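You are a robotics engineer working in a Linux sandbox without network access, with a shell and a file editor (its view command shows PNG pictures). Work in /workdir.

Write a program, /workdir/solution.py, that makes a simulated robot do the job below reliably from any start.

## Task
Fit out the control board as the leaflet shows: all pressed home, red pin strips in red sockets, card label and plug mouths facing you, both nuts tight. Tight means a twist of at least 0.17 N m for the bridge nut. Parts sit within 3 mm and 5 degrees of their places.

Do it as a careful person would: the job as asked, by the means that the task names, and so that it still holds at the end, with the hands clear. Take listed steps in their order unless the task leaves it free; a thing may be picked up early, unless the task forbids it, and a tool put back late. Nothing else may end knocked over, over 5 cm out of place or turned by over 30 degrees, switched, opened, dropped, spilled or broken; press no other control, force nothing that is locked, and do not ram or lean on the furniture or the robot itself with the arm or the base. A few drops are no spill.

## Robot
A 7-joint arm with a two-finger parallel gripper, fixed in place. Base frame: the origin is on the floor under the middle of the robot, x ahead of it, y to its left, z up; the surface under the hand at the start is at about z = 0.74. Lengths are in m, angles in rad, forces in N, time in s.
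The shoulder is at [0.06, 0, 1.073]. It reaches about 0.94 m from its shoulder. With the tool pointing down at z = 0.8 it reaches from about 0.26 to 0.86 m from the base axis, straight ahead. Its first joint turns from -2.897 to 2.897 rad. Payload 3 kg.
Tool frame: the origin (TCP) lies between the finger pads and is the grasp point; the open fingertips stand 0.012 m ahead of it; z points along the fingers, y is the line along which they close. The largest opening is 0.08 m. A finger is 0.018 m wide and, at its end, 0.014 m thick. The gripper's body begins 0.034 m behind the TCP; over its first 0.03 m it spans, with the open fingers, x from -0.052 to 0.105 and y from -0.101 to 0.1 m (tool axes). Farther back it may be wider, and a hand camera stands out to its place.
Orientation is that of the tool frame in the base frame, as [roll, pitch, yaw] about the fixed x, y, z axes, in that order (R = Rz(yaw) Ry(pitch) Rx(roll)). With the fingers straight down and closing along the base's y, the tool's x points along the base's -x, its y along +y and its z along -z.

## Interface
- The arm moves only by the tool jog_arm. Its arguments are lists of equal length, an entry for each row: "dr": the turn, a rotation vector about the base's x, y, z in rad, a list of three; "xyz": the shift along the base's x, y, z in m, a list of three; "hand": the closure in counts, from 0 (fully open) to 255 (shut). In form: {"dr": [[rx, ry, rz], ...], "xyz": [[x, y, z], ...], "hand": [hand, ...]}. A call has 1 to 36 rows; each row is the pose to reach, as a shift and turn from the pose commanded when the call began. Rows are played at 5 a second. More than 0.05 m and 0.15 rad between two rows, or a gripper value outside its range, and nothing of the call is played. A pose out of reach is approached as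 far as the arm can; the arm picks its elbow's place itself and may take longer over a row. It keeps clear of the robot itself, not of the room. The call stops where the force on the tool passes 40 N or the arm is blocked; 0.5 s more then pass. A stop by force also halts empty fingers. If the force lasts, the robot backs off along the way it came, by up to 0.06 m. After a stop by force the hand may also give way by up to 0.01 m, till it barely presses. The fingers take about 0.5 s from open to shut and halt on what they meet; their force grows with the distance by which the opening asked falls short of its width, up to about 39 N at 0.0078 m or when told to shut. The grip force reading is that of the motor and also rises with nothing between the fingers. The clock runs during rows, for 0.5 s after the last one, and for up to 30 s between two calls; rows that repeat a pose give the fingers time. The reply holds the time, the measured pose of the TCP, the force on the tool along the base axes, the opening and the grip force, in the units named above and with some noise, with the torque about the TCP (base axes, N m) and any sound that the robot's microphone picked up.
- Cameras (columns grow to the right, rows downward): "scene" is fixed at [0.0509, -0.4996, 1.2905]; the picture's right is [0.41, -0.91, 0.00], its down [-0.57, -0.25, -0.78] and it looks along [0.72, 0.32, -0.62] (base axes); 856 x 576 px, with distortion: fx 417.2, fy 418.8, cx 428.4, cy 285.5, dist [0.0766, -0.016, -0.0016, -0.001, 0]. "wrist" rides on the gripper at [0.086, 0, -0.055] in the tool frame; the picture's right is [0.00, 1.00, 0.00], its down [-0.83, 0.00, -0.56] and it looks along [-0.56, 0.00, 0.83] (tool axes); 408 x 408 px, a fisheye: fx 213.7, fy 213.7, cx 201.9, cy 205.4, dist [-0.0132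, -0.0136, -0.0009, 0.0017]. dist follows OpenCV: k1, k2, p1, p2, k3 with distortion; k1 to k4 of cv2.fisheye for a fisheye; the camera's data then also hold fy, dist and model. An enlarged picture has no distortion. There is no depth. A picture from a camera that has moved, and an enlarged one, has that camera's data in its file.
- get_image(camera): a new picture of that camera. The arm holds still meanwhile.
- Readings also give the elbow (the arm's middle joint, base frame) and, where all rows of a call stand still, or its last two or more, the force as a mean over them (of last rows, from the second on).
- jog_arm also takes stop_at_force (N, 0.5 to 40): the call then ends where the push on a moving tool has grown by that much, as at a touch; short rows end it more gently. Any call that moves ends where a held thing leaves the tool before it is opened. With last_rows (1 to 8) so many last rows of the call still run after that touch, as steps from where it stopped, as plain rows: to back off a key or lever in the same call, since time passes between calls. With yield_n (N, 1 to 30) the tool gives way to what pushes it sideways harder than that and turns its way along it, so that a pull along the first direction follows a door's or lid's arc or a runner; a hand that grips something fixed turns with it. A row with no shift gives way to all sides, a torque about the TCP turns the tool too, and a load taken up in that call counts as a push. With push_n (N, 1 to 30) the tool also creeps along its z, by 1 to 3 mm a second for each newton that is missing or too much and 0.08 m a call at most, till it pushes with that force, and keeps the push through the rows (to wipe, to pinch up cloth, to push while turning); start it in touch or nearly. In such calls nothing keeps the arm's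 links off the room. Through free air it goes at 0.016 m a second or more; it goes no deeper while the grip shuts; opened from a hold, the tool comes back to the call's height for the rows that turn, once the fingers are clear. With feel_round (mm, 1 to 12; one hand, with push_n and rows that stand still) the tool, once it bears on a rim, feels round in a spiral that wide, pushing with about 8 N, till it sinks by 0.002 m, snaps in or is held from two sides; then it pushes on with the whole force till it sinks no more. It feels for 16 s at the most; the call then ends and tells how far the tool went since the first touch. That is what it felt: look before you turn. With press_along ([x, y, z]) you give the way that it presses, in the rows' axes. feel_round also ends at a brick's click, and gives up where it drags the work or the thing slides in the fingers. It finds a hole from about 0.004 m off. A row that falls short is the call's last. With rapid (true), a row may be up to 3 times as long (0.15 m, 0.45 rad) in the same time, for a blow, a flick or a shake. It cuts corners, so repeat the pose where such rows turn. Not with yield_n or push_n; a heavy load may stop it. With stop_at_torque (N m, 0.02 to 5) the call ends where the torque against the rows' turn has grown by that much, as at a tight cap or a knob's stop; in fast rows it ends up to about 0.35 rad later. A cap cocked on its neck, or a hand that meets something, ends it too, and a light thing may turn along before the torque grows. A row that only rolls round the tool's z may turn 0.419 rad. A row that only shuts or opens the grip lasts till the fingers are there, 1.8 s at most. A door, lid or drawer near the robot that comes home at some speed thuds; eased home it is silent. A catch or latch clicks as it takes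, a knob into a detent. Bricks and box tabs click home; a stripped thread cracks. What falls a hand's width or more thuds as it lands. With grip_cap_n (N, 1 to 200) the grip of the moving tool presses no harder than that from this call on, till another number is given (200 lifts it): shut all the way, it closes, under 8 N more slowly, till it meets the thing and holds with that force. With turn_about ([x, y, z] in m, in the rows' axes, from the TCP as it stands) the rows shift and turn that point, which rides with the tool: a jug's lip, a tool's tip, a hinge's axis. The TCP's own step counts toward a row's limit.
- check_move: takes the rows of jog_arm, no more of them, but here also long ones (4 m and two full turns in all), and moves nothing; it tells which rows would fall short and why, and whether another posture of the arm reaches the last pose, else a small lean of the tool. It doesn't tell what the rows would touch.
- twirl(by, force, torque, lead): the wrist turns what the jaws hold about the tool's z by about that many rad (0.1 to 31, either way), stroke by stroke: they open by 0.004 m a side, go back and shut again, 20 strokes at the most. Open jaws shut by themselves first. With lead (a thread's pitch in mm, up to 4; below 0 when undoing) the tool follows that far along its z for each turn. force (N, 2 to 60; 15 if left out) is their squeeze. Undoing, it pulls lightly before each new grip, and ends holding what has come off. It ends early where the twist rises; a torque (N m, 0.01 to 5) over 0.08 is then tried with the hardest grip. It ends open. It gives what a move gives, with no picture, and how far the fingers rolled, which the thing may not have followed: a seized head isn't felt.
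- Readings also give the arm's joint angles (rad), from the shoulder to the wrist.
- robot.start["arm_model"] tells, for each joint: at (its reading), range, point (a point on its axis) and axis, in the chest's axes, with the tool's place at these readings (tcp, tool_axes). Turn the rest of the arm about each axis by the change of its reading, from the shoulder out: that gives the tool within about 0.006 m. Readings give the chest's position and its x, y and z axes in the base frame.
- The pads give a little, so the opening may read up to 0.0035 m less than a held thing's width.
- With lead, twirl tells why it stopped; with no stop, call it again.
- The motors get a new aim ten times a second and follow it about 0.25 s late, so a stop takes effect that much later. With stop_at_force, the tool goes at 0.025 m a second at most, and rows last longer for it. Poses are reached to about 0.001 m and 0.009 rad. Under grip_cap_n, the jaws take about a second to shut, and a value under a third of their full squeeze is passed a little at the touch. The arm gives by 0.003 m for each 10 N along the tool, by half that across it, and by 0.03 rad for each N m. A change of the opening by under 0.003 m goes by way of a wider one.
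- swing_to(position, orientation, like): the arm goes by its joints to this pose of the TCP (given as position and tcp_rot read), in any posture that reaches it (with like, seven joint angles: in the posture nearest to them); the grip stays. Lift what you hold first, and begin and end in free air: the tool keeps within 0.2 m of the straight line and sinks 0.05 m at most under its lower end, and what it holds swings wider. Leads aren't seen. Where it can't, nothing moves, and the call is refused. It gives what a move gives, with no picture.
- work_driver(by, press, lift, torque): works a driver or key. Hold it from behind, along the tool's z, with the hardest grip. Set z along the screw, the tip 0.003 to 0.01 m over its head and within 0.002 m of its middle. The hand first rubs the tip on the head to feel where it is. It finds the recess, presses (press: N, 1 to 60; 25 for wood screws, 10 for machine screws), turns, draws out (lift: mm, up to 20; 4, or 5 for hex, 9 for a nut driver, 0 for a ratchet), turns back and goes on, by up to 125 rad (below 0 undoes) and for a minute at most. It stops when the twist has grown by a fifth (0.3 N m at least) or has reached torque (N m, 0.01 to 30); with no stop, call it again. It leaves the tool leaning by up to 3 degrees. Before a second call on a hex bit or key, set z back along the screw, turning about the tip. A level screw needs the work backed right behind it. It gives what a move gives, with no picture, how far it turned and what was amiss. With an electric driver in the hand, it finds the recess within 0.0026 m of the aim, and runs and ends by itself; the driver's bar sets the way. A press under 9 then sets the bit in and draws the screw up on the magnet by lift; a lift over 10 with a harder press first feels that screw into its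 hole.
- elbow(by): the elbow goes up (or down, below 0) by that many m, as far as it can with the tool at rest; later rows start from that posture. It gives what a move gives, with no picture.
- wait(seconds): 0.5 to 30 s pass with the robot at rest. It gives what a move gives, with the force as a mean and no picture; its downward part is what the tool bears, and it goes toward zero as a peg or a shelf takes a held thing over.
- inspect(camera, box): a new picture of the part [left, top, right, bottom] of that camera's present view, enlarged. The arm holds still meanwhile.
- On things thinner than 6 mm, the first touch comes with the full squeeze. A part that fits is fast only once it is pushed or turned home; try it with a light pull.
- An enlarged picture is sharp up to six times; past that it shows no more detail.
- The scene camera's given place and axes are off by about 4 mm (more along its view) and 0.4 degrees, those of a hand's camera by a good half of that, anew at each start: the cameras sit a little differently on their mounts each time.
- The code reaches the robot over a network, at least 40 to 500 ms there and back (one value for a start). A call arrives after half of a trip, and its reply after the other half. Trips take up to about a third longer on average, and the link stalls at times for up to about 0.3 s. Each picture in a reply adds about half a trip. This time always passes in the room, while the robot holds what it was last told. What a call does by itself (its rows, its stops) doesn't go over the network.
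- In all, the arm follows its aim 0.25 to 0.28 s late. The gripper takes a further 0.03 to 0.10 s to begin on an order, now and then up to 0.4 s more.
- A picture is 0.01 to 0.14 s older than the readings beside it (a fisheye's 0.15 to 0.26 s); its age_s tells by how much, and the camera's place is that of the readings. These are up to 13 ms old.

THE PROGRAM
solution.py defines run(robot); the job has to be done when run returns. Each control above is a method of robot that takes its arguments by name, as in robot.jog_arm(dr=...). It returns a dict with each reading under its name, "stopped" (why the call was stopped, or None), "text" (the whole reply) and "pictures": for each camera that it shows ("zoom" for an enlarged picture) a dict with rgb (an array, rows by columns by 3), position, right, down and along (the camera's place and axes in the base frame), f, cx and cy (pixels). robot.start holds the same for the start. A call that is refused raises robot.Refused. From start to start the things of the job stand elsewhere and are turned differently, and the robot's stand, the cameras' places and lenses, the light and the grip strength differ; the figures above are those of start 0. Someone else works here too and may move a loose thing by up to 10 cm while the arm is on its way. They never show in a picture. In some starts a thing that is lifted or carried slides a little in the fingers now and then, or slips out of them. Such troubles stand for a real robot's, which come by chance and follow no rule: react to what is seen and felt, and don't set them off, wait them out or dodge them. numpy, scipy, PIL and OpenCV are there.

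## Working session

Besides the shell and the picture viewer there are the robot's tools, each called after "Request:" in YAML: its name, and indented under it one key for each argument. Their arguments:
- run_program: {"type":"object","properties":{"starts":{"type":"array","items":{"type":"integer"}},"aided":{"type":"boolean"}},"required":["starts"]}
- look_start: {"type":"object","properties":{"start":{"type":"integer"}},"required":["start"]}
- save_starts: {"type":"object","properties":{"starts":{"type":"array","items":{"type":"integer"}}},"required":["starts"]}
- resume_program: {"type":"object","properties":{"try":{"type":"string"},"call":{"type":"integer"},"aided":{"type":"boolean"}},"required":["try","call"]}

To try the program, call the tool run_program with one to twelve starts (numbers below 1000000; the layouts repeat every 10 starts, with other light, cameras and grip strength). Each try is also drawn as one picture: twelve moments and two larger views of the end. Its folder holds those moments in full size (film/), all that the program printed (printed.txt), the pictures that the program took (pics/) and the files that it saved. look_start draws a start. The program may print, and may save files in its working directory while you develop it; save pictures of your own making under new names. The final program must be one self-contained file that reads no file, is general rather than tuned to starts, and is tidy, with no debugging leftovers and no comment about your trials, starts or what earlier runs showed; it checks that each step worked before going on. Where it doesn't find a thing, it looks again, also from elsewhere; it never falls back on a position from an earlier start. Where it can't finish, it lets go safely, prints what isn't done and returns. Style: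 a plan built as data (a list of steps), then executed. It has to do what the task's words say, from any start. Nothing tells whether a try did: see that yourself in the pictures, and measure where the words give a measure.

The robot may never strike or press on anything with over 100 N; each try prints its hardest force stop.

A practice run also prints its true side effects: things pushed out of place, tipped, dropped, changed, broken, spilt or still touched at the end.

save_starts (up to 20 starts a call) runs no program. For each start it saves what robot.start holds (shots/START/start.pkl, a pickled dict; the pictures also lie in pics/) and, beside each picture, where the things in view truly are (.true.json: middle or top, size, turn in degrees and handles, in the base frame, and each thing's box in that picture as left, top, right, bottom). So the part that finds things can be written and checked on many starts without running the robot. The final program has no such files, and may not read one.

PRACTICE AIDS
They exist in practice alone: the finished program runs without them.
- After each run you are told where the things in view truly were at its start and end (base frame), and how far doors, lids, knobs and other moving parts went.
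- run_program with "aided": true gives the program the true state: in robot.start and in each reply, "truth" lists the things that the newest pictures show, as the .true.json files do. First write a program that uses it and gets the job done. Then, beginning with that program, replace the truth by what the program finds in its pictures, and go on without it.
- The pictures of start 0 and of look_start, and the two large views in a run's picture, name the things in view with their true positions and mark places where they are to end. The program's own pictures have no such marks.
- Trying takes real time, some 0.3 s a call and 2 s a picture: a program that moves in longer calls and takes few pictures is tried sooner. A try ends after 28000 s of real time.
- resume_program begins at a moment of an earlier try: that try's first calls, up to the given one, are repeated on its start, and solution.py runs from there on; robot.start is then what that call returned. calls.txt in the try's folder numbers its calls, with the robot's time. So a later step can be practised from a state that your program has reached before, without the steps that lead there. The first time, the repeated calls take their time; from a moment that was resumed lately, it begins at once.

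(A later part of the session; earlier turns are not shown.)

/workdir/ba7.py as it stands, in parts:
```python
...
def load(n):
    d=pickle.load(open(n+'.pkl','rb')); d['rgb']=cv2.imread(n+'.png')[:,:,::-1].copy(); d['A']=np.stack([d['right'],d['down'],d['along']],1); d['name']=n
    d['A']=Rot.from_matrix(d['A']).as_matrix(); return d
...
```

```bash
cd /workdir; cat src/70_hands.py src/90_job.py dev.py off.py
```

```text
# ---------------------------------------------------------------- handling things

APPROACH, HOVER = 30 * MM, 12 * MM
LIGHT, FIRM = 4, 18     # N
FEELERS = np.array([(0, 0, 0), (0, 1, 0), (0, -1, 0), (1, 0, 0), (-1, 0, 0), (0, 2, 0), (0, -2, 0), (2, 0, 0), (-2, 0, 0)]) * 0.9 * MM
IN_HAND = np.array([1e-6, 0.02, 1e-6, 1e-7, 1e-7, 0.005])


class Handler:
    """Takes things, sets them down and presses them in, checking each part of that."""

    def __init__(self, arm):
        self.arm, self.world = arm, arm.world
        self.taken = None   # the move that brought the load into the hand

    def tool_for(self, T):
        """The tool's pose that gives the load a pose."""
        return T @ inverse(self.arm.load.T)

    def carried(self):
        return Thing(self.arm.load.kind, self.arm.T @ self.arm.load.T)

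    def come_over(self, move):
        """Stand above a thing and see that it is still there; gives the small correction to its place."""
        arm, thing, shape = self.arm, move.thing, move.thing.kind.shape
        arm.asked = move.opening
        arm.travel(shifted(move.start @ move.pinch.G, APPROACH * UP))
        screens = self.world.screens(thing.middle, thing)
        view = arm.close_view(thing.middle, min(shape.radius + 10 * MM, 0.06))
        T = fit(shape, thing.T, thing.views + [view], FINE, UPRIGHT, screens=screens)
        seen = match(shape, T, [view], screens)
        self.world.loose.remove(thing)
        if seen.length > 40 and seen.edges < 0.45 or norm(apply(T, shape.middle) - thing.middle) > 1.5 * MM:
            raise Trouble(f"the {thing.kind.name} isn't where it was")
        return T @ inverse(thing.T)

    def descend(self, goal, slack):
        """Go straight down to a pose, feeling for anything in the way higher than slack above it."""
        arm = self.arm
        arm.settle(shifted(goal, max(arm.T[2, 3] - goal[2, 3], 0) * UP))
        stopped = arm.jog(straight(arm.T, goal, 2.5 * MM) + [goal], stop_at_force=LIGHT)
        if stopped and arm.T[2, 3] - goal[2, 3] > slack:
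            raise Trouble(f"something is in the hand's way: {stopped}")
        return not stopped

    def take(self, move):
        arm, kind, G = self.arm, move.thing.kind, move.pinch.G
        start = self.come_over(move) @ move.start
        if self.descend(start @ G, 2 * MM):
            arm.settle(start @ G)
        arm.open_to(0)
        if not max(0.6 * move.pinch.width - 1.5 * MM, 0.7 * MM) < arm.opening < move.pinch.width + 2 * MM:
            arm.open_to(move.opening)
            raise Trouble(f"the grip on the {kind.name} failed")
        off = inverse(arm.T) @ start @ G
        arm.load = Thing(kind, pose(turn("y", np.degrees(rotvec(off[:3, :3])[1])), off[:3, 3] * [1, 0, 1]) @ inverse(G))
        self.taken = move
        arm.rise(APPROACH, 4 * MM)

    def drag(self, move):
        arm = self.arm
        tool = self.come_over(move) @ move.start @ move.pinch.G
        self.descend(shifted(tool, MM * UP), 2 * MM)
        arm.push(LIGHT, 8)
        arm.play(straight(arm.T, shifted(arm.T, (move.goal - move.start)[:3, 3]), 2.5 * MM), push_n=LIGHT)
        arm.push(1, 6)
        arm.rise(APPROACH, 4 * MM)

    def release(self):
        self.arm.open_to(self.taken.pinch.width + 2 * RELEASE)
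        self.arm.load = None
        self.arm.rise(APPROACH, 4 * MM)

    def set_down(self, goal):
        arm = self.arm
        arm.travel(shifted(self.tool_for(goal), APPROACH * UP))
        self.descend(shifted(self.tool_for(goal), 1.5 * MM * UP), 12 * MM)
        arm.push(2, 8)
        self.release()

    def check_load(self, view):
        """Follow a thing that has slid down or swung in the fingers."""
        arm, load = self.arm, self.carried()
        shape, closing = load.kind.shape, arm.T[:3, 1]
        axes = np.c_[np.cross(closing, UP), closing, UP]
        T = fit(shape, load.T, [view], np.r_[ROUGH, FINE], IN_HAND, axes)
        if match(shape, T, [view]).edges < 0.45:
            raise Trouble(f"the {load.kind.name} doesn't sit right in the fingers")
        if norm(apply(T, shape.middle) - load.middle) > MM or degrees_apart(T, load.T) > 3:
            arm.load.T = inverse(arm.T) @ T

    def check_fixture(self, fixture, view):
        """See that a board or tray has stayed in place."""
        load, shape = self.carried(), fixture.kind.shape
        screens = self.world.screens(load.middle, fixture) + [(load.T, *load.kind.shape.core)]
        T = fit(shape, fixture.T, [view], np.r_[ROUGH[3:], FINE], ON_TABLE * [1, 1, 1e-5, 1, 1, 1], screens=screens)
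        if match(shape, T, [view], screens).edges < 0.4 or norm((T - fixture.T)[:3, 3]) > 1.2 * MM:
            fixture.exact = False
            raise Trouble(f"the {fixture.kind.name} isn't where it was")

    def enter(self, seat, depth, enough, fixture=None):
        """Feel the load into an opening whose mouth is depth above its seat, till it has sunk far enough."""
        arm, mouth = self.arm, shifted(seat, depth * UP)
        arm.travel(self.tool_for(shifted(mouth, HOVER * UP)))
        view = arm.close_view(self.carried().middle - 0.5 * HOVER * UP, min(arm.load.kind.shape.radius + 16 * MM, 0.06))
        self.check_load(view)
        if fixture:
            self.check_fixture(fixture, view)
        for feeler in FEELERS:
            above = self.tool_for(shifted(mouth, mouth[:3, :3] @ feeler * [1, 1, 0] + 1.5 * MM * UP))
            if self.descend(above, 6 * MM):
                arm.settle(above)
            arm.push(LIGHT, 8 + int(enough / MM))
            if mouth[2, 3] - self.carried().T[2, 3] > enough:
                return
            arm.push(1, 4)
            arm.rise(3 * MM, MM)
        raise Trouble(f"the {arm.load.kind.name} doesn't go in")

    def press_home(self, seat, depth):
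        arm = self.arm
        self.enter(seat, depth, 0.6 * MM, self.world.fixtures[BOARD])
        snapped = arm.push(FIRM, 12)
        arm.push(2, 8)
        self.release()
        return snapped

    def tighten(self):
        arm = self.arm
        for _ in range(8):
            arm.reading = arm.robot.twirl(by=25, force=15, torque=NUT_TORQUE, lead=1)
            arm.asked, arm.load = arm.opening, None
            if "torque asked" in str(arm.reading["stopped"]):
                break
        arm.rise(APPROACH, 4 * MM)

    def put_back(self):
        """Empty the hand where its load came from, or failing that right below."""
        arm, move = self.arm, self.taken
        if arm.load and arm.opening > 0.5 * MM:
            try:
                arm.rise(APPROACH, 4 * MM)
                if move.thing.kind.holders and move.thing.tilt < 45:
                    self.enter(move.start, 6 * MM, 3 * MM)
                    self.release()
                else:
                    self.set_down(move.start)
            except Trouble:
                arm.jog(straight(arm.T, shifted(arm.T, (self.world.level - arm.T[2, 3]) * UP), 4 * MM), stop_at_force=LIGHT)
                self.release()
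        arm.load = None
        arm.jog(straight(arm.T, shifted(arm.T, APPROACH * UP), 4 * MM))


# ---------------------------------------------------------------- the job

@dataclass(eq=False)
class Step:
    """A kind of part and its place on the board, in mm: the height of the socket's mouth, and of the part's tips once home."""
    kind: Kind
    x: float
    y: float
    mouth: float
    home: float


PLAN = [
    *[Step(BLUE_DRIVER, x, DRIVER_ROW, 21.75, 15.4) for x in (-75, -45, -15, 15)],
    *[Step(GOLD_DRIVER, x, DRIVER_ROW, 21.75, 15.4) for x in (45, 75)],
    *[Step(kind, x, FUSE_ROW, 22, 15.4) for kind, x in zip(FUSES, COLUMNS)],
    *[Step(PLUG, x, PLUG_ROW, 22, 14.4) for x in COLUMNS],
    Step(STICK, 94, -46, 20.5, 14.2),
    Step(CARD, 88, -2, 24.9, 13.5),
    Step(RADIO, 55, -42, 21.6, 15.2),
    Step(RELAY, 16, -44, 22.1, 14.8),
    Step(BRIDGE, 0, DRIVER_ROW, STUD, SHOULDER),
    *[Step(NUT, POST * side, DRIVER_ROW, STUD, 47.8) for side in SIDES],
]
NUT_TORQUE = 0.3
MOVES_PER_STEP = 12


class Job:
    def __init__(self, robot):
        self.world = World()
        self.arm = Arm(robot, self.world)
        self.lookout, self.handler = Lookout(self.arm), Handler(self.arm)
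        self.stale = True   # whether the table needs looking over

    def carry_out(self, step):
        """Work at a step till it is done; says whether it is."""
        for _ in range(MOVES_PER_STEP):
            try:
                if self.advance(step):
                    return True
            except Trouble as trouble:
                print(f"{step.kind.name}: {trouble}")
                self.stale = True
                self.handler.put_back()
        return False

    def advance(self, step):
        """Make one move toward a step's end; says whether that is reached."""
        world, handler = self.world, self.handler
        if self.stale or not any(thing.kind is step.kind for thing in world.loose):
            self.lookout.survey()
            self.stale = False
        things = [thing for thing in world.loose if thing.kind is step.kind]
        if not things:
            raise Trouble("not in sight")
        for thing in things:
            if not thing.exact:
                self.lookout.examine(thing)
        seat = world.fixtures[BOARD].T @ pose(p=np.array([step.x, step.y, step.home]) * MM)
        move = Planner(world, self.arm.chain, seat).next_move(things)
        if move is None:
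            raise Trouble("no way to take hold of it")
        if move.way == "drag":
            handler.drag(move)
        else:
            handler.take(move)
        if move.way == "socket":
            self.fit(step, move.goal)
            return True
        if move.way == "holder":
            depth = world.holders(move.thing.kind)[0][1]
            handler.enter(move.goal, depth, depth / 2)
            handler.release()
        elif move.way == "table":
            handler.set_down(move.goal)
        self.lookout.take_stock([Place(apply(move.goal, move.thing.kind.shape.middle))])
        return False

    def fit(self, step, seat):
        handler, depth = self.handler, (step.mouth - step.home) * MM
        if step.kind is NUT:
            handler.enter(seat, depth, 3 * MM, self.world.fixtures[BOARD])
            handler.tighten()
        elif step.kind is BRIDGE:
            handler.enter(seat, depth, depth - 3 * MM, self.world.fixtures[BOARD])
            handler.release()
        else:
            handler.press_home(seat, depth)
        self.world.fitted.append(Thing(step.kind, seat, True))


def run(robot):
    job = Job(robot)
    for number, step in enumerate(PLAN):
        if not job.carry_out(step):
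            print("Not done:", ", ".join(step.kind.name for step in PLAN[number:]))
            return
    print("The board is fitted out.")


# ================================================================ development aids (never in the final file)
import pickle, time, traceback
LOG, NAMED = [], {}
for _k in KIT + [BRIDGE, BOARD, DRIVER_TRAY, FITTINGS_TRAY, LEAFLET, LEAFLET_FOOT]: NAMED[_k.name] = _k
DEV = dict(arm=None, n=0, file=None)
def log(*a):
    if DEV['file'] is None: DEV['file'] = open('log.txt', 'w')
    arm = DEV['arm']
    print('%6.1f %5.1f p%d' % (arm.reading['clock'] if arm else 0, time.process_time(), DEV['n']), *a, file=DEV['file'], flush=True)
def fmt(T):
    if T is None: return 'None'
    e = Rotation.from_matrix(T[:3, :3]).as_euler('xyz', degrees=True)
    return '(%.1f %.1f %.1f|%.1f %.1f %.1f)' % (*(T[:3, 3] * 1000 - [0, 0, 740]), *e)
def fmtm(m): return 's%.0f e%.2f c%.2f l%.0f d%.0f' % (m.score, m.edges, m.colour, m.length, m.lead)
def after(cls, name):
    def deco(f):
        old = getattr(cls, name)
        def new(self, *a, **k):
            try: r = old(self, *a, **k)
            except Trouble as t:
                log('TROUBLE in', name, str(t)[:150]); raise
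            f(self, r, *a, **k); return r
        setattr(cls, name, new)
    return deco
@after(Arm, '__init__')
def _(self, r, *a): DEV['arm'] = self
@after(View, '__init__')
def _(self, r, picture, camera, opening):
    if DEV['arm'] is None or DEV.get('offline'): return
    DEV['n'] += 1; self.n = DEV['n']
    d = {k: v for k, v in picture.items() if k != 'rgb'}; d['opening'] = opening; d['truth'] = DEV.get('truth')
    d['png'] = cv2.imencode('.png', np.ascontiguousarray(picture['rgb']))[1]
    with open('views.pkl', 'ab') as f: pickle.dump(d, f)
def snapshot(world, tag):
    arm = DEV['arm']; c = arm.camera
    def T(t): return (t.kind.name, t.T, t.exact, [v.n for v in t.views])
    d = dict(tag=tag, clock=arm.reading['clock'], table=world.table, level=world.level, fixtures=[T(t) for t in world.fixtures.values()],
             loose=[T(t) for t in world.loose], fitted=[T(t) for t in world.fitted], camera=dict(vars(c)), reading={k: v for k, v in arm.reading.items() if k not in ('pictures',)},
             start={k: v for k, v in arm.robot.start.items() if k != 'pictures'})
    with open('worlds.pkl', 'ab') as f: pickle.dump(d, f)
@after(World, 'identify')
def _(self, r, kinds, point, views, *a, **k):
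    log('identify', np.round(point * 1000 - [0, 0, 740]), [v.n for v in views], *['%s %s %s;' % (kd.name, fmtm(m), fmt(m.T) if i == 0 else '') for i, (kd, m) in enumerate(r[:2])])
@after(Lookout, 'calibrate')
def _(self, r): log('calibrated', np.round(self.camera.error * 1000, 1), fmt(self.world.fixtures[BOARD].T))
@after(Lookout, 'sweep')
def _(self, r): log('swept', r[0][0].n)
@after(Lookout, 'survey')
def _(self, r): log('surveyed; missing', [k.name for k in self.missing()]); snapshot(self.world, 'survey')
@after(Arm, 'swing')
def _(self, r, goal, q): log('swing', np.round(self.q - q, 2))
@after(Arm, 'travel')
def _(self, r, goal):
    q = self.chain.posture(goal); e = norm((self.T - goal)[:3, 3])
    if q is None or np.abs(self.q - q).max() > 0.4 or e > 2 * MM: log('travel', fmt(goal), 'err %.1f' % (e * 1000), None if q is None else np.round(self.q - q, 2))
def rel(T):
    B = DEV['arm'].world.fixtures[BOARD].T; L = inverse(B) @ T
    return '[%.1f %.1f %.1f|%.1f %.1f %.1f]' % (*(L[:3, 3] * 1000), *Rotation.from_matrix(L[:3, :3]).as_euler('xyz', degrees=True))
def showmove(m):
    if m is None: return 'NONE'
    W0 = m.start @ m.pinch.G; W1 = m.goal @ m.pinch.G; p = lambda W: np.degrees(np.arcsin(W[2, 0]))
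    return '%s %s %s -> %s [%s y%.0f p%.0f>y%.0f p%.0f a%.0f w%.1f o%.1f c%.1f]' % (m.way, m.thing.kind.name, fmt(m.thing.T), np.round(m.goal[:2, 3] * 1000), 'xyz'[np.abs(m.pinch.G[:3, 1]).argmax()], wrapped(yaw_of(W0)), p(W0), wrapped(yaw_of(W1)), p(W1), m.pinch.area, m.pinch.width * 1000, m.opening * 1000, m.cost)
@after(Planner, 'next_move')
def _(self, r, things):
    log('MOVE', showmove(r))
    if not DEV.get('offline'): snapshot(self.world, 'move')
_match = match
def match(*a, **k):
    DEV['m'] = _match(*a, **k); return DEV['m']
def wrap(cls, name, note):
    old = getattr(cls, name)
    def new(self, *a, **k):
        pre = dict(load=DEV['arm'].load and DEV['arm'].load.T.copy(), T=DEV['arm'].T)
        try: r = old(self, *a, **k)
        except Trouble as t:
            log('TROUBLE in', name, str(t)[:150], fmtm(DEV['m']) if 'm' in DEV else ''); raise
        note(self, r, pre, *a, **k); return r
    setattr(cls, name, new)
wrap(Lookout, 'examine', lambda s, r, pre, t: log('examined', t.kind.name, fmtm(DEV['m']), fmt(t.T)))
class Spy:
    def __init__(s, robot): s.r = robot
    def __getattr__(s, n):
        f = getattr(s.r, n)
        if n in ('start', 'Refused'): return f
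        def g(**k):
            r = f(**k); DEV['truth'] = r.get('truth')
            d = {a: b for a, b in r.items() if a not in ('pictures', 'text', 'chest axes', 'chest position')}
            d['call'] = (n, {a: (len(b), b[-1]) if a in ('xyz', 'dr', 'hand') else b for a, b in k.items()})
            if 'feel_round' in k or n == 'twirl' or r.get('stopped') or r.get('heard'): d['text'] = r['text']
            with open('calls.pkl', 'ab') as h: pickle.dump(d, h)
            if n == 'twirl': log(' twirl', k, 'z %.1f' % (r['position'][2] * 1000 - 740), r.get('fingers rolled'), r.get('strokes'), r['moment'], 'q7 %.2f' % r['joint angles'][6], r.get('heard') or '', str(r['stopped'])[:90])
            elif r.get('stopped') or r.get('heard'): log('   !', n, r.get('heard') or '', str(r.get('stopped') or '')[:130], r['ft_force'])
            if r.get('clock', 0) > DEV.get('limit', 1e9): raise SystemError('time limit')
            return r
        return g
_run = run
def run(robot):
    try: _run(Spy(robot))
    except Exception: traceback.print_exc(); log(traceback.format_exc())
    snapshot(DEV['arm'].world, 'end'); print(round(DEV['arm'].reading['clock']), 's', round(time.process_time()), 'cpu', DEV['n'], 'pics')
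"""offline helpers on the real modules"""
import glob,pickle,time,sys,os
for f in sorted(glob.glob('/workdir/src/[0-9]*.py'))+['/workdir/dev.py']: exec(compile(open(f).read(),f,'exec'))
DEV['offline']=True; DEV['file']=sys.stdout
def pickles(f):
    out=[]
    with open(f,'rb') as h:
        while True:
            try: out.append(pickle.load(h))
            except EOFError: return out
class Run:
    def __init__(s,d,which=-1):
        s.dir=d if os.path.isdir(d) else glob.glob(f'/workdir/runs/{d}*')[0]
        s.raw=pickles(s.dir+'/views.pkl'); s.snaps=pickles(s.dir+'/worlds.pkl'); s.cache={}; s.use(which)
    def use(s,which):
        w=s.snaps[which]; s.snap=w; s.cam=Camera.__new__(Camera); vars(s.cam).update(w['camera']); s.chain=Chain(w['start'])
        W=s.world=World(); W.table,W.level=w['table'],w['level']
        mk=lambda t: Thing(NAMED[t[0]],t[1],t[2],[s.view(n) for n in t[3]])
        W.fixtures={NAMED[t[0]]:mk(t) for t in w['fixtures']}; W.loose=[mk(t) for t in w['loose']]; W.fitted=[mk(t) for t in w['fitted']]
        return W
    def view(s,n):
        if n not in s.cache:
            d=dict(s.raw[n-1]); d['rgb']=cv2.imdecode(d['png'],1); v=s.cache[n]=View(d,s.cam,d['opening']); v.n=n
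        return s.cache[n]
def draw(v,items=(),k=1.0,g=0.7,crop=None,size=200):
    im=(255*(v.rgb/255.)**g).astype(np.uint8); o=np.zeros(2)
    if crop is not None:
        c=v.pixels(crop[0]); h=crop[1]*v.scale(crop[0]); k=size/(2*h); o=c-h
        im=cv2.warpAffine(im,np.array([[k,0,-k*o[0]],[0,k,-k*o[1]]]),(size,size),flags=cv2.INTER_CUBIC)
    else: im=cv2.warpAffine(im,np.array([[k,0,0],[0,k,0]],float),(int(im.shape[1]*k),int(im.shape[0]*k)),flags=cv2.INTER_CUBIC)
    for sh,T in items:
        for u in outline(sh,T,v)[1]: cv2.circle(im,tuple(np.round((u-o)*k*16).astype(int)),9,(255,0,255),-1,cv2.LINE_AA,4)
    return im[::-1,::-1].copy()
def label(im,t):
    for i,l in enumerate(str(t).split('\n')): cv2.putText(im,l,(2,11+12*i),0,.38,(0,0,0),3); cv2.putText(im,l,(2,11+12*i),0,.38,(255,255,0),1)
    return im
def tile(ims,cols,name='/tmp/a.png'):
    ims=list(ims)
    while len(ims)%cols: ims.append(ims[0]*0)
    cv2.imwrite(name,np.vstack([np.hstack(ims[i:i+cols]) for i in range(0,len(ims),cols)])[:,:,::-1])
class Fake:
    class Refused(Exception): pass
def fake_arm(r):
    a=Arm.__new__(Arm); a.robot=Fake(); a.world=r.world; a.reading=r.snap['reading']; a.chain=r.chain; a.camera=r.cam; a.asked=.08; a.load=None; return a
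```

```bash
cd /workdir; cat src/30_view.py
```

```text
# ---------------------------------------------------------------- pictures

WOOD_TINT = np.array([0.21, -0.38])
LOG_LEVELS = np.log(np.arange(256, dtype=np.float32) + 25)


def sample(image, at):
    at = np.asarray(at, np.float32)
    return cv2.remap(image, at[..., 0], at[..., 1], cv2.INTER_LINEAR, borderMode=cv2.BORDER_REPLICATE)


def tints(rgb):
    """Log ratios of red and blue to green."""
    level = np.log(rgb.astype(np.float32) + 6)
    return level[..., [0, 2]] - level[..., 1:2]


def colour_maps(rgb, cast, usual):
    """How well each pixel agrees with each of the COLOURS, from 0 to 255; usual is the picture's brightness."""
    a, b = np.moveaxis(tints(rgb) - cast.astype(np.float32), -1, 0)
    hue, strength = np.degrees(np.arctan2(b, a)), np.hypot(a, b)
    light = rgb.max(-1).astype(np.float32) / np.float32(usual)

    def hued(start, end, least):
        return ramp((end - start) / 2 - np.abs(wrapped(hue - (start + end) / 2)), -5, 5) * ramp(strength, least - 0.1, least + 0.1)

    plain = ramp(strength, 0.32, 0.2)
    maps = dict(
        blue=hued(88, 172, 0.3), purple=hued(22, 82, 0.35), red=hued(-32, 22, 0.5), green=hued(190, 252, 0.3),
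        yellow=hued(-100, -60, 0.8) * ramp(a, 0.7, 0.55), orange=hued(-70, -35, 0.85) * ramp(a, 0.5, 0.62),
        black=ramp(light, 0.55, 0.3) * ramp(strength, 0.9, 0.6),
        white=ramp(strength, 0.4, 0.28) * ramp(light, 0.3, 0.5) * (0.55 + 0.45 * ramp(light, 1.0, 1.3)),
        grey=plain * ramp(light, 0.25, 0.4), metal=(0.4 + 0.6 * plain) * ramp(strength, 1.0, 0.7) * ramp(light, 0.15, 0.35),
        wood=hued(-76, -46, 0.26) * ramp(strength, 0.95, 0.75) * ramp(light, 0.25, 0.4), any=np.full_like(a, 0.5))
    return np.stack([maps[name] * 255 for name in COLOURS], -1).astype(np.uint8)


def camera_pose(picture):
    axes = np.stack([picture[k] for k in ("right", "down", "along")], 1)
    return pose(Rotation.from_matrix(axes).as_matrix(), picture["position"])


class Camera:
    """The wrist camera: what is given about it, and what has been learnt."""

    def __init__(self, picture, tool):
        self.mount, self.size = inverse(tool) @ camera_pose(picture), np.array(picture["rgb"].shape[1::-1])
        self.lens = np.array([[picture["f"], 0, picture["cx"]], [0, picture["fy"], picture["cy"]], [0, 0, 1]])
        self.dist = np.array(picture["dist"], float)
        self.error = np.zeros(7)    # of its mounting: turn, shift, and share of the focal length
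        self.cast = np.zeros(2)

    def box(self, tool, point, radius):
        """The part of the fisheye picture that holds a ball."""
        local = apply(inverse(tool @ self.mount), point)
        centre = cv2.fisheye.distortPoints((local[:2] / local[2]).reshape(1, 1, 2), self.lens, self.dist).ravel()
        half = np.clip(self.lens[0, 0] * radius / norm(local), 30, 150)
        centre = np.clip(centre, half, self.size - half - 1)
        return [*(centre - half).tolist(), *(centre + half).tolist()]

    def undistorted(self, picture, f=200, size=560):
        pinhole = np.array([[f, 0, size / 2], [0, f, size / 2], [0, 0, 1]])
        maps = cv2.fisheye.initUndistortRectifyMap(self.lens, self.dist, np.eye(3), pinhole, (size, size), cv2.CV_32FC1)
        return dict(picture, rgb=cv2.remap(picture["rgb"], *maps, cv2.INTER_LINEAR), f=f, cx=size / 2, cy=size / 2)


class View:
    """An undistorted picture with its camera's pose and the hand that stood in front of it."""

    def __init__(self, picture, camera, opening):
        self.rgb, self.camera, self.given_f = np.ascontiguousarray(picture["rgb"]), camera, picture["f"]
        self.given, self.centre = camera_pose(picture), np.array([picture["cx"], picture["cy"]])
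        self.usual = max(np.median(self.rgb.max(-1)), 70)
        self.tool, self.hand = self.given @ inverse(camera.mount), hand_screen(opening)
        self.correct()

    def correct(self):
        error = self.camera.error
        self.frame, self.f = self.given @ pose(rotmat(error[:3]), error[3:6]), self.given_f * (1 + error[6])
        self.eye = self.frame[:3, 3]

    @property
    @lru_cache(24)
    def soft(self):
        return cv2.GaussianBlur(cv2.LUT(self.rgb, LOG_LEVELS), (0, 0), 0.8)

    def colours(self, points):
        u, v = np.round(self.pixels(points)).astype(int).T
        return colour_maps(self.rgb[v, u], self.camera.cast, self.usual)

    def pixels(self, points):
        q = (points - self.eye) @ self.frame[:3, :3]
        return q[..., :2] / np.maximum(q[..., 2:], 1e-3) * self.f + self.centre

    def rays(self, pixels):
        flat = (np.asarray(pixels, float) - self.centre) / self.f
        return unit(np.concatenate([flat, np.ones_like(flat[..., :1])], -1) @ self.frame[:3, :3].T)

    def on_plane(self, pixels, z):
        ray = self.rays(pixels)
        return self.eye + ray * ((z - self.eye[2]) / np.minimum(ray[..., 2:], -1e-3))

    def scale(self, point):
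        """Pixels to the metre at that point."""
        return self.f / max((point - self.eye) @ self.frame[:3, 2], 0.01)

    def inside(self, points, border=3):
        uv = self.pixels(points)
        return ((uv > border) & (uv < np.array(self.rgb.shape[1::-1]) - 1 - border)).all(-1)

    def shows(self, points, screens=()):
        """Which points are in the picture and behind neither the hand nor the screens (pose, lo, hi)."""
        seen = self.inside(points)
        for T, lo, hi in [(self.tool, *self.hand), *screens]:
            back = inverse(T)
            seen[seen] = ~blocked(apply(back, points[seen]), apply(back, self.eye), lo, hi)
        return seen

    def edge_offsets(self, uv, normal, spread):
        """How far along its normal the nearest clear edge lies from each pixel, and how clear it is."""
        t = np.linspace(-2.5 * spread, 2.5 * spread, 21)
        at = (uv[:, None] + t[:, None] * normal[:, None]).astype(np.float32)
        half = max(0.6, spread / 6) * normal[:, None].astype(np.float32)
        step = norm(sample(self.soft, at + half) - sample(self.soft, at - half))
        top = step.max(1, keepdims=True)
        weight = (step / (top + 1e-6)) ** 2 * step / (step + 0.15) * np.exp(-0.5 * (t / spread) ** 2)
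        offset = weight @ t / (weight.sum(1) + 1e-9)
        return 1.3 * offset, top[:, 0] ** 2 / (top[:, 0] ** 2 + 0.06 ** 2)

    def edge_match(self, uv, normal, slack):
        """From 0 to 1: whether an edge that runs the right way passes within slack of each pixel."""
        at = uv[:, None] + np.linspace(-slack, slack, 5)[:, None] * normal[:, None]
        steps = [norm(sample(self.soft, at + d[:, None]) - sample(self.soft, at - d[:, None]))
                 for d in (normal, normal[:, ::-1] * [-1, 1])]
        clear = np.maximum(steps[0] - 1.5 * steps[1], 0).max(1)
        return clear ** 2 / (clear ** 2 + 0.05 ** 2)


def hand_screen(opening):
    """The boxes of the hand that can hide something from its camera, a little enlarged."""
    boxes = [(PALM.lo, PALM.hi + 2 * MM)]
    for solid, side in itertools.product(FINGER, SIDES):
        ends = (np.array([solid.lo - 0.5 * MM, solid.hi + MM]) + [0, opening / 2, 0]) * [1, side, 1]
        boxes.append((ends.min(0), ends.max(0)))
    return tuple(np.array(boxes).transpose(1, 0, 2))


# ---------------------------------------------------------------- fitting shapes to pictures

ROUGH = np.array([1.8, 1.6, 1.4, 1.2, 1.0, 0.8, 0.6, 0.45]) * MM
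FINE = np.array([0.6, 0.45, 0.35, 0.25, 0.2, 0.15]) * MM
FREE = np.array([0.3, 0.3, 0.3, 0.01, 0.01, 0.01])
UPRIGHT = np.array([1e-6, 1e-6, 0.3, 0.01, 0.01, 0.01])
ON_TABLE = np.array([1e-6, 1e-6, 0.3, 0.02, 0.02, 1e-7])


def outline(shape, T, view, screens=()):
    """Visible edge samples: world points, pixels, picture normals, pixels moved per metre, and worth."""
    index, local, worth = shape.edges_seen(apply(inverse(T), view.eye), view.inside(apply(T, shape.edge)))
    points = apply(T, local)
    seen = view.shows(points, screens)
    index, points = index[seen], points[seen]
    uv = view.pixels(points)
    along = unit(view.pixels(points + 1e-4 * shape.tangent[index] @ T[:3, :3].T) - uv)
    normal = along[:, ::-1] * [-1, 1]
    depth = (points - view.eye) @ view.frame[:3, 2]
    lean = -(normal * (uv - view.centre)).sum(1) / view.f
    rate = np.c_[normal, lean] @ view.frame[:3, :3].T * (view.f / depth)[:, None]
    return points, uv, normal, rate, worth[seen]


def edge_terms(shape, T, view, spread, screens=()):
    """Linearised edge errors: points, pixels per metre, offsets in pixels and robust weights."""
    points, uv, normal, rate, worth = outline(shape, T, view, screens)
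    if not len(points):
        return points, rate, np.zeros(0), np.zeros(0)
    spread = max(1.2, spread * view.scale(points.mean(0)))
    offset, clear = view.edge_offsets(uv, normal, spread)
    return points, rate, offset, worth * clear / (1 + (offset / (1.2 * spread)) ** 2)


def stepped(T, about, step):
    return shifted(turned(T, rotmat(step[:3]), about), step[3:6])


def fit(shape, T, views, spreads, give=FREE, axes=np.eye(3), screens=(), anchor=None):
    """Move a shape onto the edges in the views. Springs tie it to the anchor: give is their play in turn and shift."""
    anchor = T if anchor is None else anchor
    frame = np.kron(np.eye(2), axes)
    spring = frame @ np.diag(1 / np.asarray(give) ** 2) @ frame.T
    for spread in spreads:
        middle = apply(T, shape.middle)
        stretch = np.r_[rotvec(T[:3, :3] @ anchor[:3, :3].T), middle - apply(anchor, shape.middle)]
        normal, pull = spring.copy(), -spring @ stretch
        for view in views:
            points, rate, offset, weight = edge_terms(shape, T, view, spread, screens)
            J = np.c_[np.cross(points - middle, rate), rate]
            normal, pull = normal + J.T @ (J * weight[:, None]), pull + J.T @ (weight * offset)
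        T = stepped(T, middle, np.linalg.solve(normal, pull))
    return T


def fit_camera(camera, shape, T, views, spreads):
    """Fit the camera's mounting errors along with the place of a shape that stands on the table."""
    spring = np.diag(1 / np.r_[ON_TABLE, [0.003] * 3, [0.002] * 3, 0.003] ** 2)
    for spread in spreads:
        middle = apply(T, shape.middle)
        normal, pull = spring.copy(), -spring @ np.r_[np.zeros(6), camera.error]
        for view in views:
            points, rate, offset, weight = edge_terms(shape, T, view, spread)
            q, a = (points - view.eye) @ view.frame[:3, :3], rate @ view.frame[:3, :3]
            J = np.c_[np.cross(points - middle, rate), rate, -np.cross(q, a), -a, (a * q)[:, :2].sum(1)]
            normal, pull = normal + J.T @ (J * weight[:, None]), pull + J.T @ (weight * offset)
        step = np.linalg.solve(normal, pull)
        T, camera.error = stepped(T, middle, step[:6]), camera.error + step[6:]
        for view in views:
            view.correct()
    return T


EDGE_PAR, AREA_WORTH = 0.45, 0.5


@dataclass
class Match:
    """How well a shape at a pose agrees with some views."""
    T: np.ndarray
    score: float    # grows with all that it explains, in mm of edge
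    edges: float    # share of its edges that were found
    colour: float   # share of its faces that have the right colour
    length: float   # mm of edge that were in view
    views: int
    lead: float = np.inf    # of its score over that of the pose turned back to front

    @property
    def fair(self):
        return self.edges > 0.45 and self.colour > 0.4 and self.score > 12 * self.views

    @property
    def good(self):
        return self.fair and self.edges > 0.75 and self.length > 60 and self.lead > 20


def match(shape, T, views, screens=()):
    length = found = area = right = 1e-9
    for view in views:
        points, uv, normal, _, worth = outline(shape, T, view, screens)
        if not len(points):
            continue
        worth = worth * shape.step / MM
        length += worth.sum()
        found += worth @ view.edge_match(uv, normal, max(0.7, 0.25 * MM * view.scale(points.mean(0))))
        skin = apply(T, shape.skin)
        telling = view.inside(skin) & (shape.skin_colour != COLOURS.index("any"))
        index, size = shape.skin_seen(apply(inverse(T), view.eye), telling)
        seen = view.shows(skin[index], screens)
        index, size = index[seen], size[seen] / MM ** 2
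        area += size.sum()
        right += size @ view.colours(skin[index])[np.arange(len(index)), shape.skin_colour[index]] / 255
    score = found - EDGE_PAR * length + AREA_WORTH * (right - area / 2)
    return Match(T, score, found / length, right / area, length, len(views))


# ---------------------------------------------------------------- searching for a part in any attitude

CELL, SPAN, SHIFT, BINS, SPINS = 1.2 * MM, 19, 9, 8, 30
SIDE = 2 * SPAN + 1
SHIFTS = np.array([s for s in itertools.product(range(-SHIFT, SHIFT + 1), repeat=2) if sum(s) % 2 == 0 and np.hypot(*s) < SHIFT + 1])


def sphere(n):
    z, angle = 1 - (2 * np.arange(n) + 1) / n, np.arange(n) * np.pi * (3 - np.sqrt(5))
    return np.c_[np.sqrt(1 - z * z) * np.cos(angle), np.sqrt(1 - z * z) * np.sin(angle), z]


def facing(along):
    """Camera axes (right, down, along) that look along a direction."""
    right = unit(np.cross(along, UP if abs(along[2]) < 0.99 else np.array([1.0, 0, 0])))
    return np.c_[right, np.cross(along, right), along]


LOOKS = np.array([facing(d) for d in sphere(220)])
ATTITUDES = np.array([look @ turn("z", 360 * k / SPINS) for look in LOOKS for k in range(SPINS)])


def nearest_attitude(frames):
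    look = (frames[:, :, 2] @ LOOKS[:, :, 2].T).argmax(1)
    spin = np.arctan2((frames[:, :, 0] * LOOKS[look, :, 1]).sum(1), (frames[:, :, 0] * LOOKS[look, :, 0]).sum(1))
    return look * SPINS + np.round(spin * SPINS / (2 * np.pi)).astype(int) % SPINS


def thinned(weight, n):
    """Indices of n samples drawn evenly by weight, and the weight that each then stands for."""
    return np.searchsorted(np.cumsum(weight), (np.arange(n) + 0.5) / n * weight.sum()), weight.sum() / n


class Sketches:
    """A shape's edges and colours from all ATTITUDES, as rows of a matrix over the cells of a Patch."""

    def __init__(self, shape, edges=56, faces=40):
        cells, weights = [], []
        for k, look in enumerate(LOOKS):
            eye, frames = shape.middle - 0.25 * look[:, 2], ATTITUDES[k * SPINS:(k + 1) * SPINS, :, :2]
            index, points, worth = shape.edges_seen(eye)
            pick, length = thinned(worth * shape.step / MM, edges)
            tangent = shape.tangent[index[pick]] @ frames
            channel = np.round(np.arctan2(tangent[..., 0], -tangent[..., 1]) * BINS / np.pi).astype(int) % BINS
            index, area = shape.skin_seen(eye)
            spot, area = thinned(area / MM ** 2, faces)
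            channel = np.c_[channel, np.tile(BINS + shape.skin_colour[index[spot]], (SPINS, 1))]
            at = (np.r_[points[pick], shape.skin[index[spot]]] - shape.middle) @ frames / CELL
            at = np.clip(np.round(at).astype(int), -SPAN, SPAN) + SPAN
            cells.append((channel * SIDE + at[..., 1]) * SIDE + at[..., 0])
            weights.append(np.tile(np.r_[np.full(edges, length), np.full(faces, AREA_WORTH * area)], SPINS))
        cells = np.vstack(cells).astype(np.int32)
        self.matrix = sparse.csr_matrix(
            (np.concatenate(weights).astype(np.float32), cells.ravel(), np.arange(len(cells) + 1) * cells.shape[1]),
            shape=(len(cells), (BINS + len(COLOURS)) * SIDE * SIDE))


class Patch:
    """The surroundings of a point in a view: what each cell says for an edge of each direction, and for each colour."""

    def __init__(self, view, point):
        self.eye, self.point, self.axes = view.eye, point, facing(unit(point - view.eye))
        n = SIDE + 2 * SHIFT

        def spots(per_cell):
            t = (np.arange(n * per_cell) - (n * per_cell - 1) / 2) * CELL / per_cell
            return point + np.stack(np.meshgrid(t, t), -1) @ self.axes[:, :2].T

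        def shrunk(image, per_cell):
            return cv2.resize(image, (n * per_cell, n * per_cell), interpolation=cv2.INTER_AREA)

        rgb = shrunk(sample(view.rgb, view.pixels(spots(6))), 3)
        level = cv2.GaussianBlur(np.log(rgb.astype(np.float32) + 25), (0, 0), 0.7)
        gy, gx = np.gradient(level, axis=(0, 1))
        maps = []
        for angle in np.arange(BINS) * np.pi / BINS:
            c, s = np.float32(np.cos(angle)), np.float32(np.sin(angle))
            clear = np.maximum(norm(c * gx + s * gy) - norm(c * gy - s * gx), 0)
            clear = cv2.dilate(clear ** 2 / (clear ** 2 + 0.035 ** 2), np.ones((3, 3)))
            maps.append(shrunk(cv2.GaussianBlur(clear, (0, 0), 1.2), 1) - 0.35)
        colours = colour_maps(rgb, view.camera.cast, view.usual)
        maps += [shrunk(colours[..., k].astype(np.float32), 1) / 255 - 0.5 for k in range(len(COLOURS))]
        maps = np.array(maps) * view.shows(spots(1).reshape(-1, 3)).reshape(n, n)
        self.colours = maps[BINS:]
        windows = np.lib.stride_tricks.sliding_window_view(maps, (2 * SHIFT + 1,) * 2, axis=(1, 2))
        self.windows = np.ascontiguousarray(windows[..., SHIFTS[:, 1] + SHIFT, SHIFTS[:, 0] + SHIFT]).reshape(-1, len(SHIFTS))

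    def area(self, colour):
        """The mm squared that have a colour, near the middle."""
        return (self.colours[COLOURS.index(colour), 14:-14, 14:-14] > 0.1).sum() * (CELL / MM) ** 2

    def rate(self, sketches):
        """Each sketch's best score, and the ray on which the shape's middle then lies."""
        scores = sketches.matrix @ self.windows
        at = self.point + SHIFTS[scores.argmax(1)] * CELL @ self.axes[:, :2].T
        return scores.max(1), unit(at - self.eye)


def alike(kind, A, B, degrees):
    """Whether two attitudes of a kind differ by less than that, front and back being taken as the same."""
    if kind.round:
        return degrees_between(A[:3, 2], B[:3, 2]) < degrees
    return min(degrees_apart(A, B), degrees_apart(A, B[:3, :3] * [-1, -1, 1])) < degrees


def guesses(kind, patches, floor, count):
    """A kind's likeliest upright pose and a few others, with their scores; floor is the height that it may rest on."""
    rated = [patch.rate(kind.sketches) for patch in patches]
    turns = patches[0].axes @ ATTITUDES.transpose(0, 2, 1)
    picks = [nearest_attitude(turns.transpose(0, 2, 1) @ patch.axes) for patch in patches]
    total = sum(scores[pick] + 15 * (turns[:, 2, 2] > 0.97) for (scores, _), pick in zip(rated, picks))
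    found, upright = [], np.argmax(total - 1e3 * (turns[:, 2, 2] < 0.97))
    for k in [upright, *np.argsort(-total)[:400]]:
        R = least_turn(turns[k, :, 2], UP) @ turns[k] if k == upright else turns[k]
        if any(alike(kind, R, T, 22) for T, _ in found):
            continue
        height = floor - ((kind.shape.corners - kind.shape.middle) @ R[2]).min()
        normal, pull = 0.05 * np.outer(UP, UP), 0.05 * height * UP
        for patch, (_, rays), pick in zip(patches, rated, picks):
            across = np.eye(3) - np.outer(rays[pick[k]], rays[pick[k]])
            normal, pull = normal + across, pull + across @ patch.eye
        found.append((pose(R, np.linalg.solve(normal, pull) - R @ kind.shape.middle), total[k]))
        if len(found) > count:
            break
    return found


def reversed_pose(T):
    return T @ pose(turn("z", 180))


def polished(shape, T, views, screens, give=FREE):
    for _ in range(4):
        before, T = T, fit(shape, T, views, np.r_[ROUGH[4:], FINE], give, screens=screens)
        if norm(apply(T, shape.corners) - apply(before, shape.corners)).max() < 0.25 * MM:
            break
    return T


def best_match(kind, starts, views, screens, bonus=lambda T: 0):
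    """Refine each starting pose and keep the one that explains the views best, the right way round."""
    def either_way(T):
        poses = (T, reversed_pose(T)) if kind.handed else (T,)
        best, *others = sorted((match(kind.shape, P, views, screens) for P in poses), key=lambda m: -m.score)
        best.lead = best.score - others[0].score if others else np.inf
        best.score += bonus(T)
        return best

    rough = sorted((either_way(fit(kind.shape, T, views, ROUGH, screens=screens)) for T in starts),
                   key=lambda m: -m.score)
    close = [m for m in rough[:2] if m.score > 0.6 * rough[0].score > 0 and m.edges > 0.3]
    best = max([either_way(polished(kind.shape, m.T, views, screens)) for m in close] or rough, key=lambda m: m.score)
    if close and best.T[2, 2] > 0.96:
        level = turned(best.T, least_turn(best.T[:3, 2], UP), apply(best.T, kind.shape.middle))
        best = max(best, either_way(polished(kind.shape, level, views, screens, UPRIGHT)), key=lambda m: m.score)
    return best
```

```bash
cd /workdir; sed -n 50,66p src/60_plan.py; cat t_jam.py; cat old/dev_hooks.py; ls runs | tail -20; cat runs/027_start13/log.txt | cut -c1-220 | tail -30
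```

```text
        G[axis, 3] = (bottom + top) / 2
        return cls(G, np.count_nonzero(touched) * (kind.step / 3) ** 2, top - bottom, points[touched].mean(0))


def closing_along(axis, degrees):
    """The tool's attitude in a kind's frame when it closes along one of the kind's axes and is turned about it."""
    return np.roll(np.eye(3), axis - 1, 0) @ turn("y", degrees)


@lru_cache(None)
def pinches(kind, axis, degrees):
    """The fullest pinch at each offset along the pads."""
    R = closing_along(axis, degrees)
    extent = (kind.shape.corners - kind.shape.middle) @ R
    reach = min(extent[:, 0].max(), 0.06)
    found = []
    for offset in np.linspace(-1, 1, 9) * reach:
def run(robot):
    import os
    V = int(os.getcwd().split('start')[-1].split('/')[0]) // 10 if 'start' in os.getcwd() else -1
    print(os.getcwd(), V)
    if V < 0: V = int(abs(hash(robot.start['pictures']['scene']['rgb'].tobytes()))) % 5
    arm = Arm(robot, World()); G = pose(downward(48.3), (0.7378, 0.3011, 0.769))
    arm.asked = 0.0256
    arm.travel(shifted(G, 0.06 * UP)); arm.play(arm.plumb(shifted(G, 0.03 * UP)) + [shifted(G, 0.03 * UP)]); w0 = -arm.force[2]; m0 = np.array(arm.reading['moment'])
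    arm.play(arm.plumb(G, slow_end=0.01), stop_at_force=4); arm.open_to(0)
    def note(tag):
        r = arm.reading
        log(tag, 'z %.1f' % ((arm.T[2, 3] - G[2, 3]) * 1000), 'w %.2f' % (-arm.force[2] - w0), np.round(r.get('mean force', r['ft_force']), 1)[:2], 'm(tool)', np.round((np.array(r['moment']) - m0) @ G[:3, :3], 2), 'o %.1f' % (arm.opening * 1000))
    def pic(): arm.close_view(G[:3, 3] - 0.015 * UP, 0.035)
    def goto(T, **o):
        n = int(max(degrees_apart(arm.aim, T) / 2, norm((arm.aim - T)[:3, 3]) / 0.003)) + 1
        st = arm.jog([blend(arm.aim, T, (k + 1) / n) for k in range(n)] + [T] * 3, **o)
        return st
    def test(T):
        goto(shifted(T, 0.010 * UP)); note(' lifted'); pic()
        free = -arm.force[2] - w0 < 0.6
        if free: raise Trouble('free')
        goto(T)
    try:
        note('closed'); pic(); test(G)
        tip = G[:3, 3] - 0.02 * UP
        def rot(axis, a): return turned(G, rotmat(np.radians(a) * G[:3, axis]), tip)
        G0 = G
        for k in range(6):
            arm.open_to(arm.opening + 2 * MM); arm.push(4, 8); arm.open_to(0); G = shifted(G0, (arm.T[2, 3] - G0[2, 3]) * UP); tip = G[:3, 3] - 0.02 * UP
            amp = 20 if V == 2 else min(14 + 4 * k, 21)
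            turns = [(0, amp), (0, -amp)] + ([(1, 20), (1, -20)] if V == 4 else [])
            poses = sum(([turned(G, rotmat(np.radians(a) * G[:3, ax]), tip), G] for ax, a in turns), [])
            rows = sum((straight(A, B, 2 * MM) + [B] for A, B in zip([arm.aim] + poses, poses)), [])
            o = dict(push_n=(4, 0, 8, 0, 4)[V], press_along=[0, 0, -1]) if V in (0, 2, 4) else {}
            st = ''
            for part in (rows[:len(rows) // 2], rows[len(rows) // 2:]) if V == 4 else (rows,): st = arm.jog(part, **o)
            if V == 3 and k > 0:
                for a in (30, -30):
                    st2 = goto(turned(shifted(G, 2 * MM * UP), turn('z', a), tip), stop_at_torque=0.12); log('  twist', a, '%.0f' % degrees_apart(arm.T, G), str(st2)[:40]); goto(shifted(G, 2 * MM * UP))
            dz = (G - G0)[2, 3] * 1000
            goto(shifted(G, 0.014 * UP)); note('round %d dz %.1f %s' % (k, dz, st or '')); pic()
            if -arm.force[2] - w0 < 0.6: raise Trouble('free')
            arm.jog(arm.plumb(G, slow_end=0.02), stop_at_force=4)
    except Trouble as t: log('END', t); print(V, t)
    if -arm.force[2] - w0 < 0.6 and arm.T[2, 3] > G[2, 3] + 0.005: goto(shifted(pose(G[:3, :3], arm.aim[:3, 3]), 0.02 * UP))
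    else: goto(G); arm.open_to(0.025); arm.rise(0.03)
    pic()
wrap(Handler, 'come_over', lambda s, r, pre, m: log(' over', fmtm(DEV['m']), np.round((apply(r, m.thing.middle) - m.thing.middle) * 1000, 2), '%.1f' % degrees_apart(r, pose())))
wrap(Handler, 'descend', lambda s, r, pre, goal, slack: r or log(' descend stopped %.1f above' % (1000 * (s.arm.T - goal)[2, 3]), s.arm.reading['ft_force']))
wrap(Handler, 'take', lambda s, r, pre, m: log(' took %.1f' % (s.arm.opening * 1000), np.round((s.arm.load.T @ m.pinch.G)[:3, 3] * 1000, 2)))
def _load(s, r, pre, view):
    m = DEV['m']; d = inverse(s.arm.T @ pre['load']) @ m.T; c = s.arm.load.kind.shape.middle
    log(' load', fmtm(m), np.round((apply(m.T, c) - apply(s.arm.T @ pre['load'], c)) * 1000, 2), '%.1f' % np.degrees(rotvec(d[:3, :3]) @ pre['load'][1, :3]), 'ADOPTED' * (not np.allclose(pre['load'], s.arm.load.T)))
wrap(Handler, 'check_load', _load)
wrap(Handler, 'check_fixture', lambda s, r, pre, f, view: log(' fixture', fmtm(DEV['m']), np.round((inverse(f.T) @ DEV['m'].T)[:2, 3] * 1000, 2)))
def _push(s, r, pre, force, rows, **o):
    log('  push', force, o or '', (rel(s.T @ s.load.T) if s.load else rel(s.T)) if BOARD in s.world.fixtures else '', 'd', np.round((s.T - pre['T'])[:3, 3] * 1000, 1), s.reading['ft_force'], s.reading.get('heard') or '')
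wrap(Arm, 'push', _push)
for _n in ('enter', 'set_down', 'drag', 'put_back', 'release'): wrap(Handler, _n, lambda *a, **k: None)
024_start13
024_start23
024_start3
024_start33
024_start43
025_start13
025_start23
025_start3
025_start33
025_start43
026_start13
026_start23
026_start3
026_start33
026_start43
027_start13
027_start23
027_start3
027_start33
027_start43
   9.5   1.3 p0 swing [-0.01 -0.    0.   -0.    0.    0.    0.  ]
  19.1   1.3 p0 closed z 0.7 w 0.27 [0.8 0.4] m(tool) [ 0.   -0.01 -0.01] o 11.4
  22.1   1.4 p1  lifted z 12.2 w -1.45 [ 0.4 -0.3] m(tool) [-0.01 -0.01 -0.01] o 0.0
  22.1   1.4 p2 END free
```

```bash
cd /workdir; grep -E "fixture|load |over |took" runs/022_start13/log.txt | cut -c1-150 | head -50; python - <<'E'
import pickle
with open('/workdir/runs/022_start13/calls.pkl','rb') as h:
    n=0
    while True:
        try: d=pickle.load(h)
        except EOFError: break
        if d.get('truth') and n<1 and d['clock']>400: print(d['truth'][:3]); n+=1
E
```

```text
 418.1  72.4 p83  over s188 e0.96 c0.97 l254 dinf [-0.04  0.02  0.04] 0.1
 431.7  72.4 p83  took 11.3 [-0.4   0.    0.18]
 441.9  72.7 p84  load s115 e0.90 c1.00 l169 dinf [ 0.    0.   -0.58] 6.5 ADOPTED
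 441.9  72.8 p84  fixture s642 e0.85 c0.70 l719 dinf [0.13 0.15]
 476.6  74.4 p85  over s153 e0.82 c0.95 l253 dinf [-0.07  0.04  0.08] 0.5
 494.9  74.4 p85  took 11.1 [-0.3  0.  -0.2]
 625.1  90.7 p118  over s184 e0.95 c0.93 l255 dinf [ 0.06  0.06 -0.02] 0.1
 643.2  90.7 p118  took 11.1 [ 0.96  0.   -0.12]
 651.7  90.9 p119  load s131 e0.94 c0.98 l172 dinf [ 0.    0.   -0.28] 5.4 ADOPTED
 651.7  91.1 p119 TROUBLE in check_fixture the board isn't where it was s514 e0.84 c0.64 l660 dinf
 786.6 104.8 p152  over s102 e0.73 c0.77 l240 dinf [-0.02 -0.06  0.15] 0.2
 948.0 123.5 p210  over s187 e0.97 c0.95 l251 dinf [ 0.08  0.07 -0.02] 0.1
 966.1 123.5 p210  took 11.7 [-0.62  0.   -0.5 ]
 974.6 123.7 p211  load s131 e0.92 c0.98 l169 dinf [ 0.    0.   -2.82] 3.9 ADOPTED
 974.6 123.9 p211  fixture s580 e0.86 c0.67 l643 dinf [-0.13  0.13]
1011.1 126.5 p212 TROUBLE in come_over the gold driver isn't where it was s-172 e0.02 c0.00 l254 dinf
1125.2 139.1 p257  over s172 e0.95 c0.85 l254 dinf [-0.19 -0.1   0.01] 0.5
1143.3 139.1 p257  took 11.4 [-0.3   0.   -0.72]
1156.4 139.3 p258  load s123 e0.95 c0.83 l173 dinf [-0.   -0.    0.61] 3.1 ADOPTED
1156.4 139.3 p258  fixture s494 e0.85 c0.67 l549 dinf [0.14 0.19]
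1401.3 146.7 p285  over s181 e0.97 c0.90 l251 dinf [ 0.01 -0.02 -0.13] 0.1
1419.4 146.7 p285  took 11.3 [ 0.46  0.   -0.57]
1425.0 146.9 p286  load s127 e0.95 c1.00 l168 dinf [ 0.    0.   -0.57] 5.2 ADOPTED
1425.0 147.0 p286  fixture s809 e0.77 c0.78 l679 dinf [ 0.03 -0.17]
1466.8 157.0 p287 TROUBLE in come_over the red fuse isn't where it was s22 e0.45 c0.67 l111 dinf
1559.5 170.9 p316  over s135 e0.95 c0.98 l143 dinf [-0.19 -0.17  0.44] 0.1
1577.5 170.9 p316  took 17.3 [0.66 0.   0.24]
1620.9 174.8 p319  over s147 e0.99 c1.00 l141 dinf [-0.39 -0.07  0.24] 0.2
1639.1 174.9 p319  took 18.5 [0.81 0.   0.36]
1647.6 175.0 p320  load s126 e0.93 c0.99 l117 dinf [ 0.   -0.    1.15] 1.6 ADOPTED
1701.7 176.9 p323  over s22 e0.91 c0.46 l54 dinf [-0.05 -0.07  0.09] 0.0
1719.9 176.9 p323  took 4.1 [0.76 0.   0.64]
1726.0 177.1 p324  load s7 e0.61 c0.57 l25 dinf [-0.   -0.    0.63] 1.0 
1726.0 177.2 p324  fixture s799 e0.93 c0.90 l297 dinf [-0.26  0.28]
1782.6 182.2 p325  over s157 e0.99 c1.00 l159 dinf [-0.14 -0.24  0.24] 0.1
1800.8 182.2 p325  took 17.0 [-0.2   0.    0.25]
1809.0 182.4 p326  load s120 e0.95 c1.00 l112 dinf [-0.    0.    1.66] 1.6 ADOPTED
1850.1 184.4 p329  over s42 e0.89 c0.74 l67 dinf [-0.13 -0.03  0.11] 0.4
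1868.1 184.4 p329  took 4.0 [-0.7   0.    0.45]
1874.0 184.6 p330  load s12 e0.81 c0.66 l19 dinf [-0.  -0.   0.7] -0.5 
1874.0 184.7 p330  fixture s702 e0.93 c0.88 l234 dinf [-0.03  0.65]
1908.3 187.5 p331  over s129 e0.97 c0.92 l115 dinf [ 0.01 -0.    0.1 ] 0.3
1925.1 187.6 p331  took 12.1 [0.18 0.   0.83]
1931.7 187.7 p332  load s86 e0.89 c0.89 l71 dinf [0.   0.   0.59] 0.9 
1931.7 187.8 p332  fixture s809 e0.93 c0.84 l486 dinf [0.01 0.81]
1968.6 193.0 p333  over s84 e0.96 c0.93 l64 dinf [-0.05 -0.08  0.11] 1.9
1984.2 193.0 p333  took 7.3 [-0.09  0.   -0.28]
1990.3 193.2 p334  load s57 e0.87 c0.87 l33 dinf [0.   0.   0.54] -0.4 
1990.3 193.3 p334  fixture s748 e0.94 c0.82 l425 dinf [-0.26  0.27]
2026.3 198.9 p335  over s59 e0.74 c0.68 l179 dinf [ 0.33 -0.01 -0.66] 0.0Traceback (most recent call last):
  File "<stdin>", line 2, in <module>
FileNotFoundError: [Errno 2] No such file or directory: '/workdir/runs/022_start13/calls.pkl'
```

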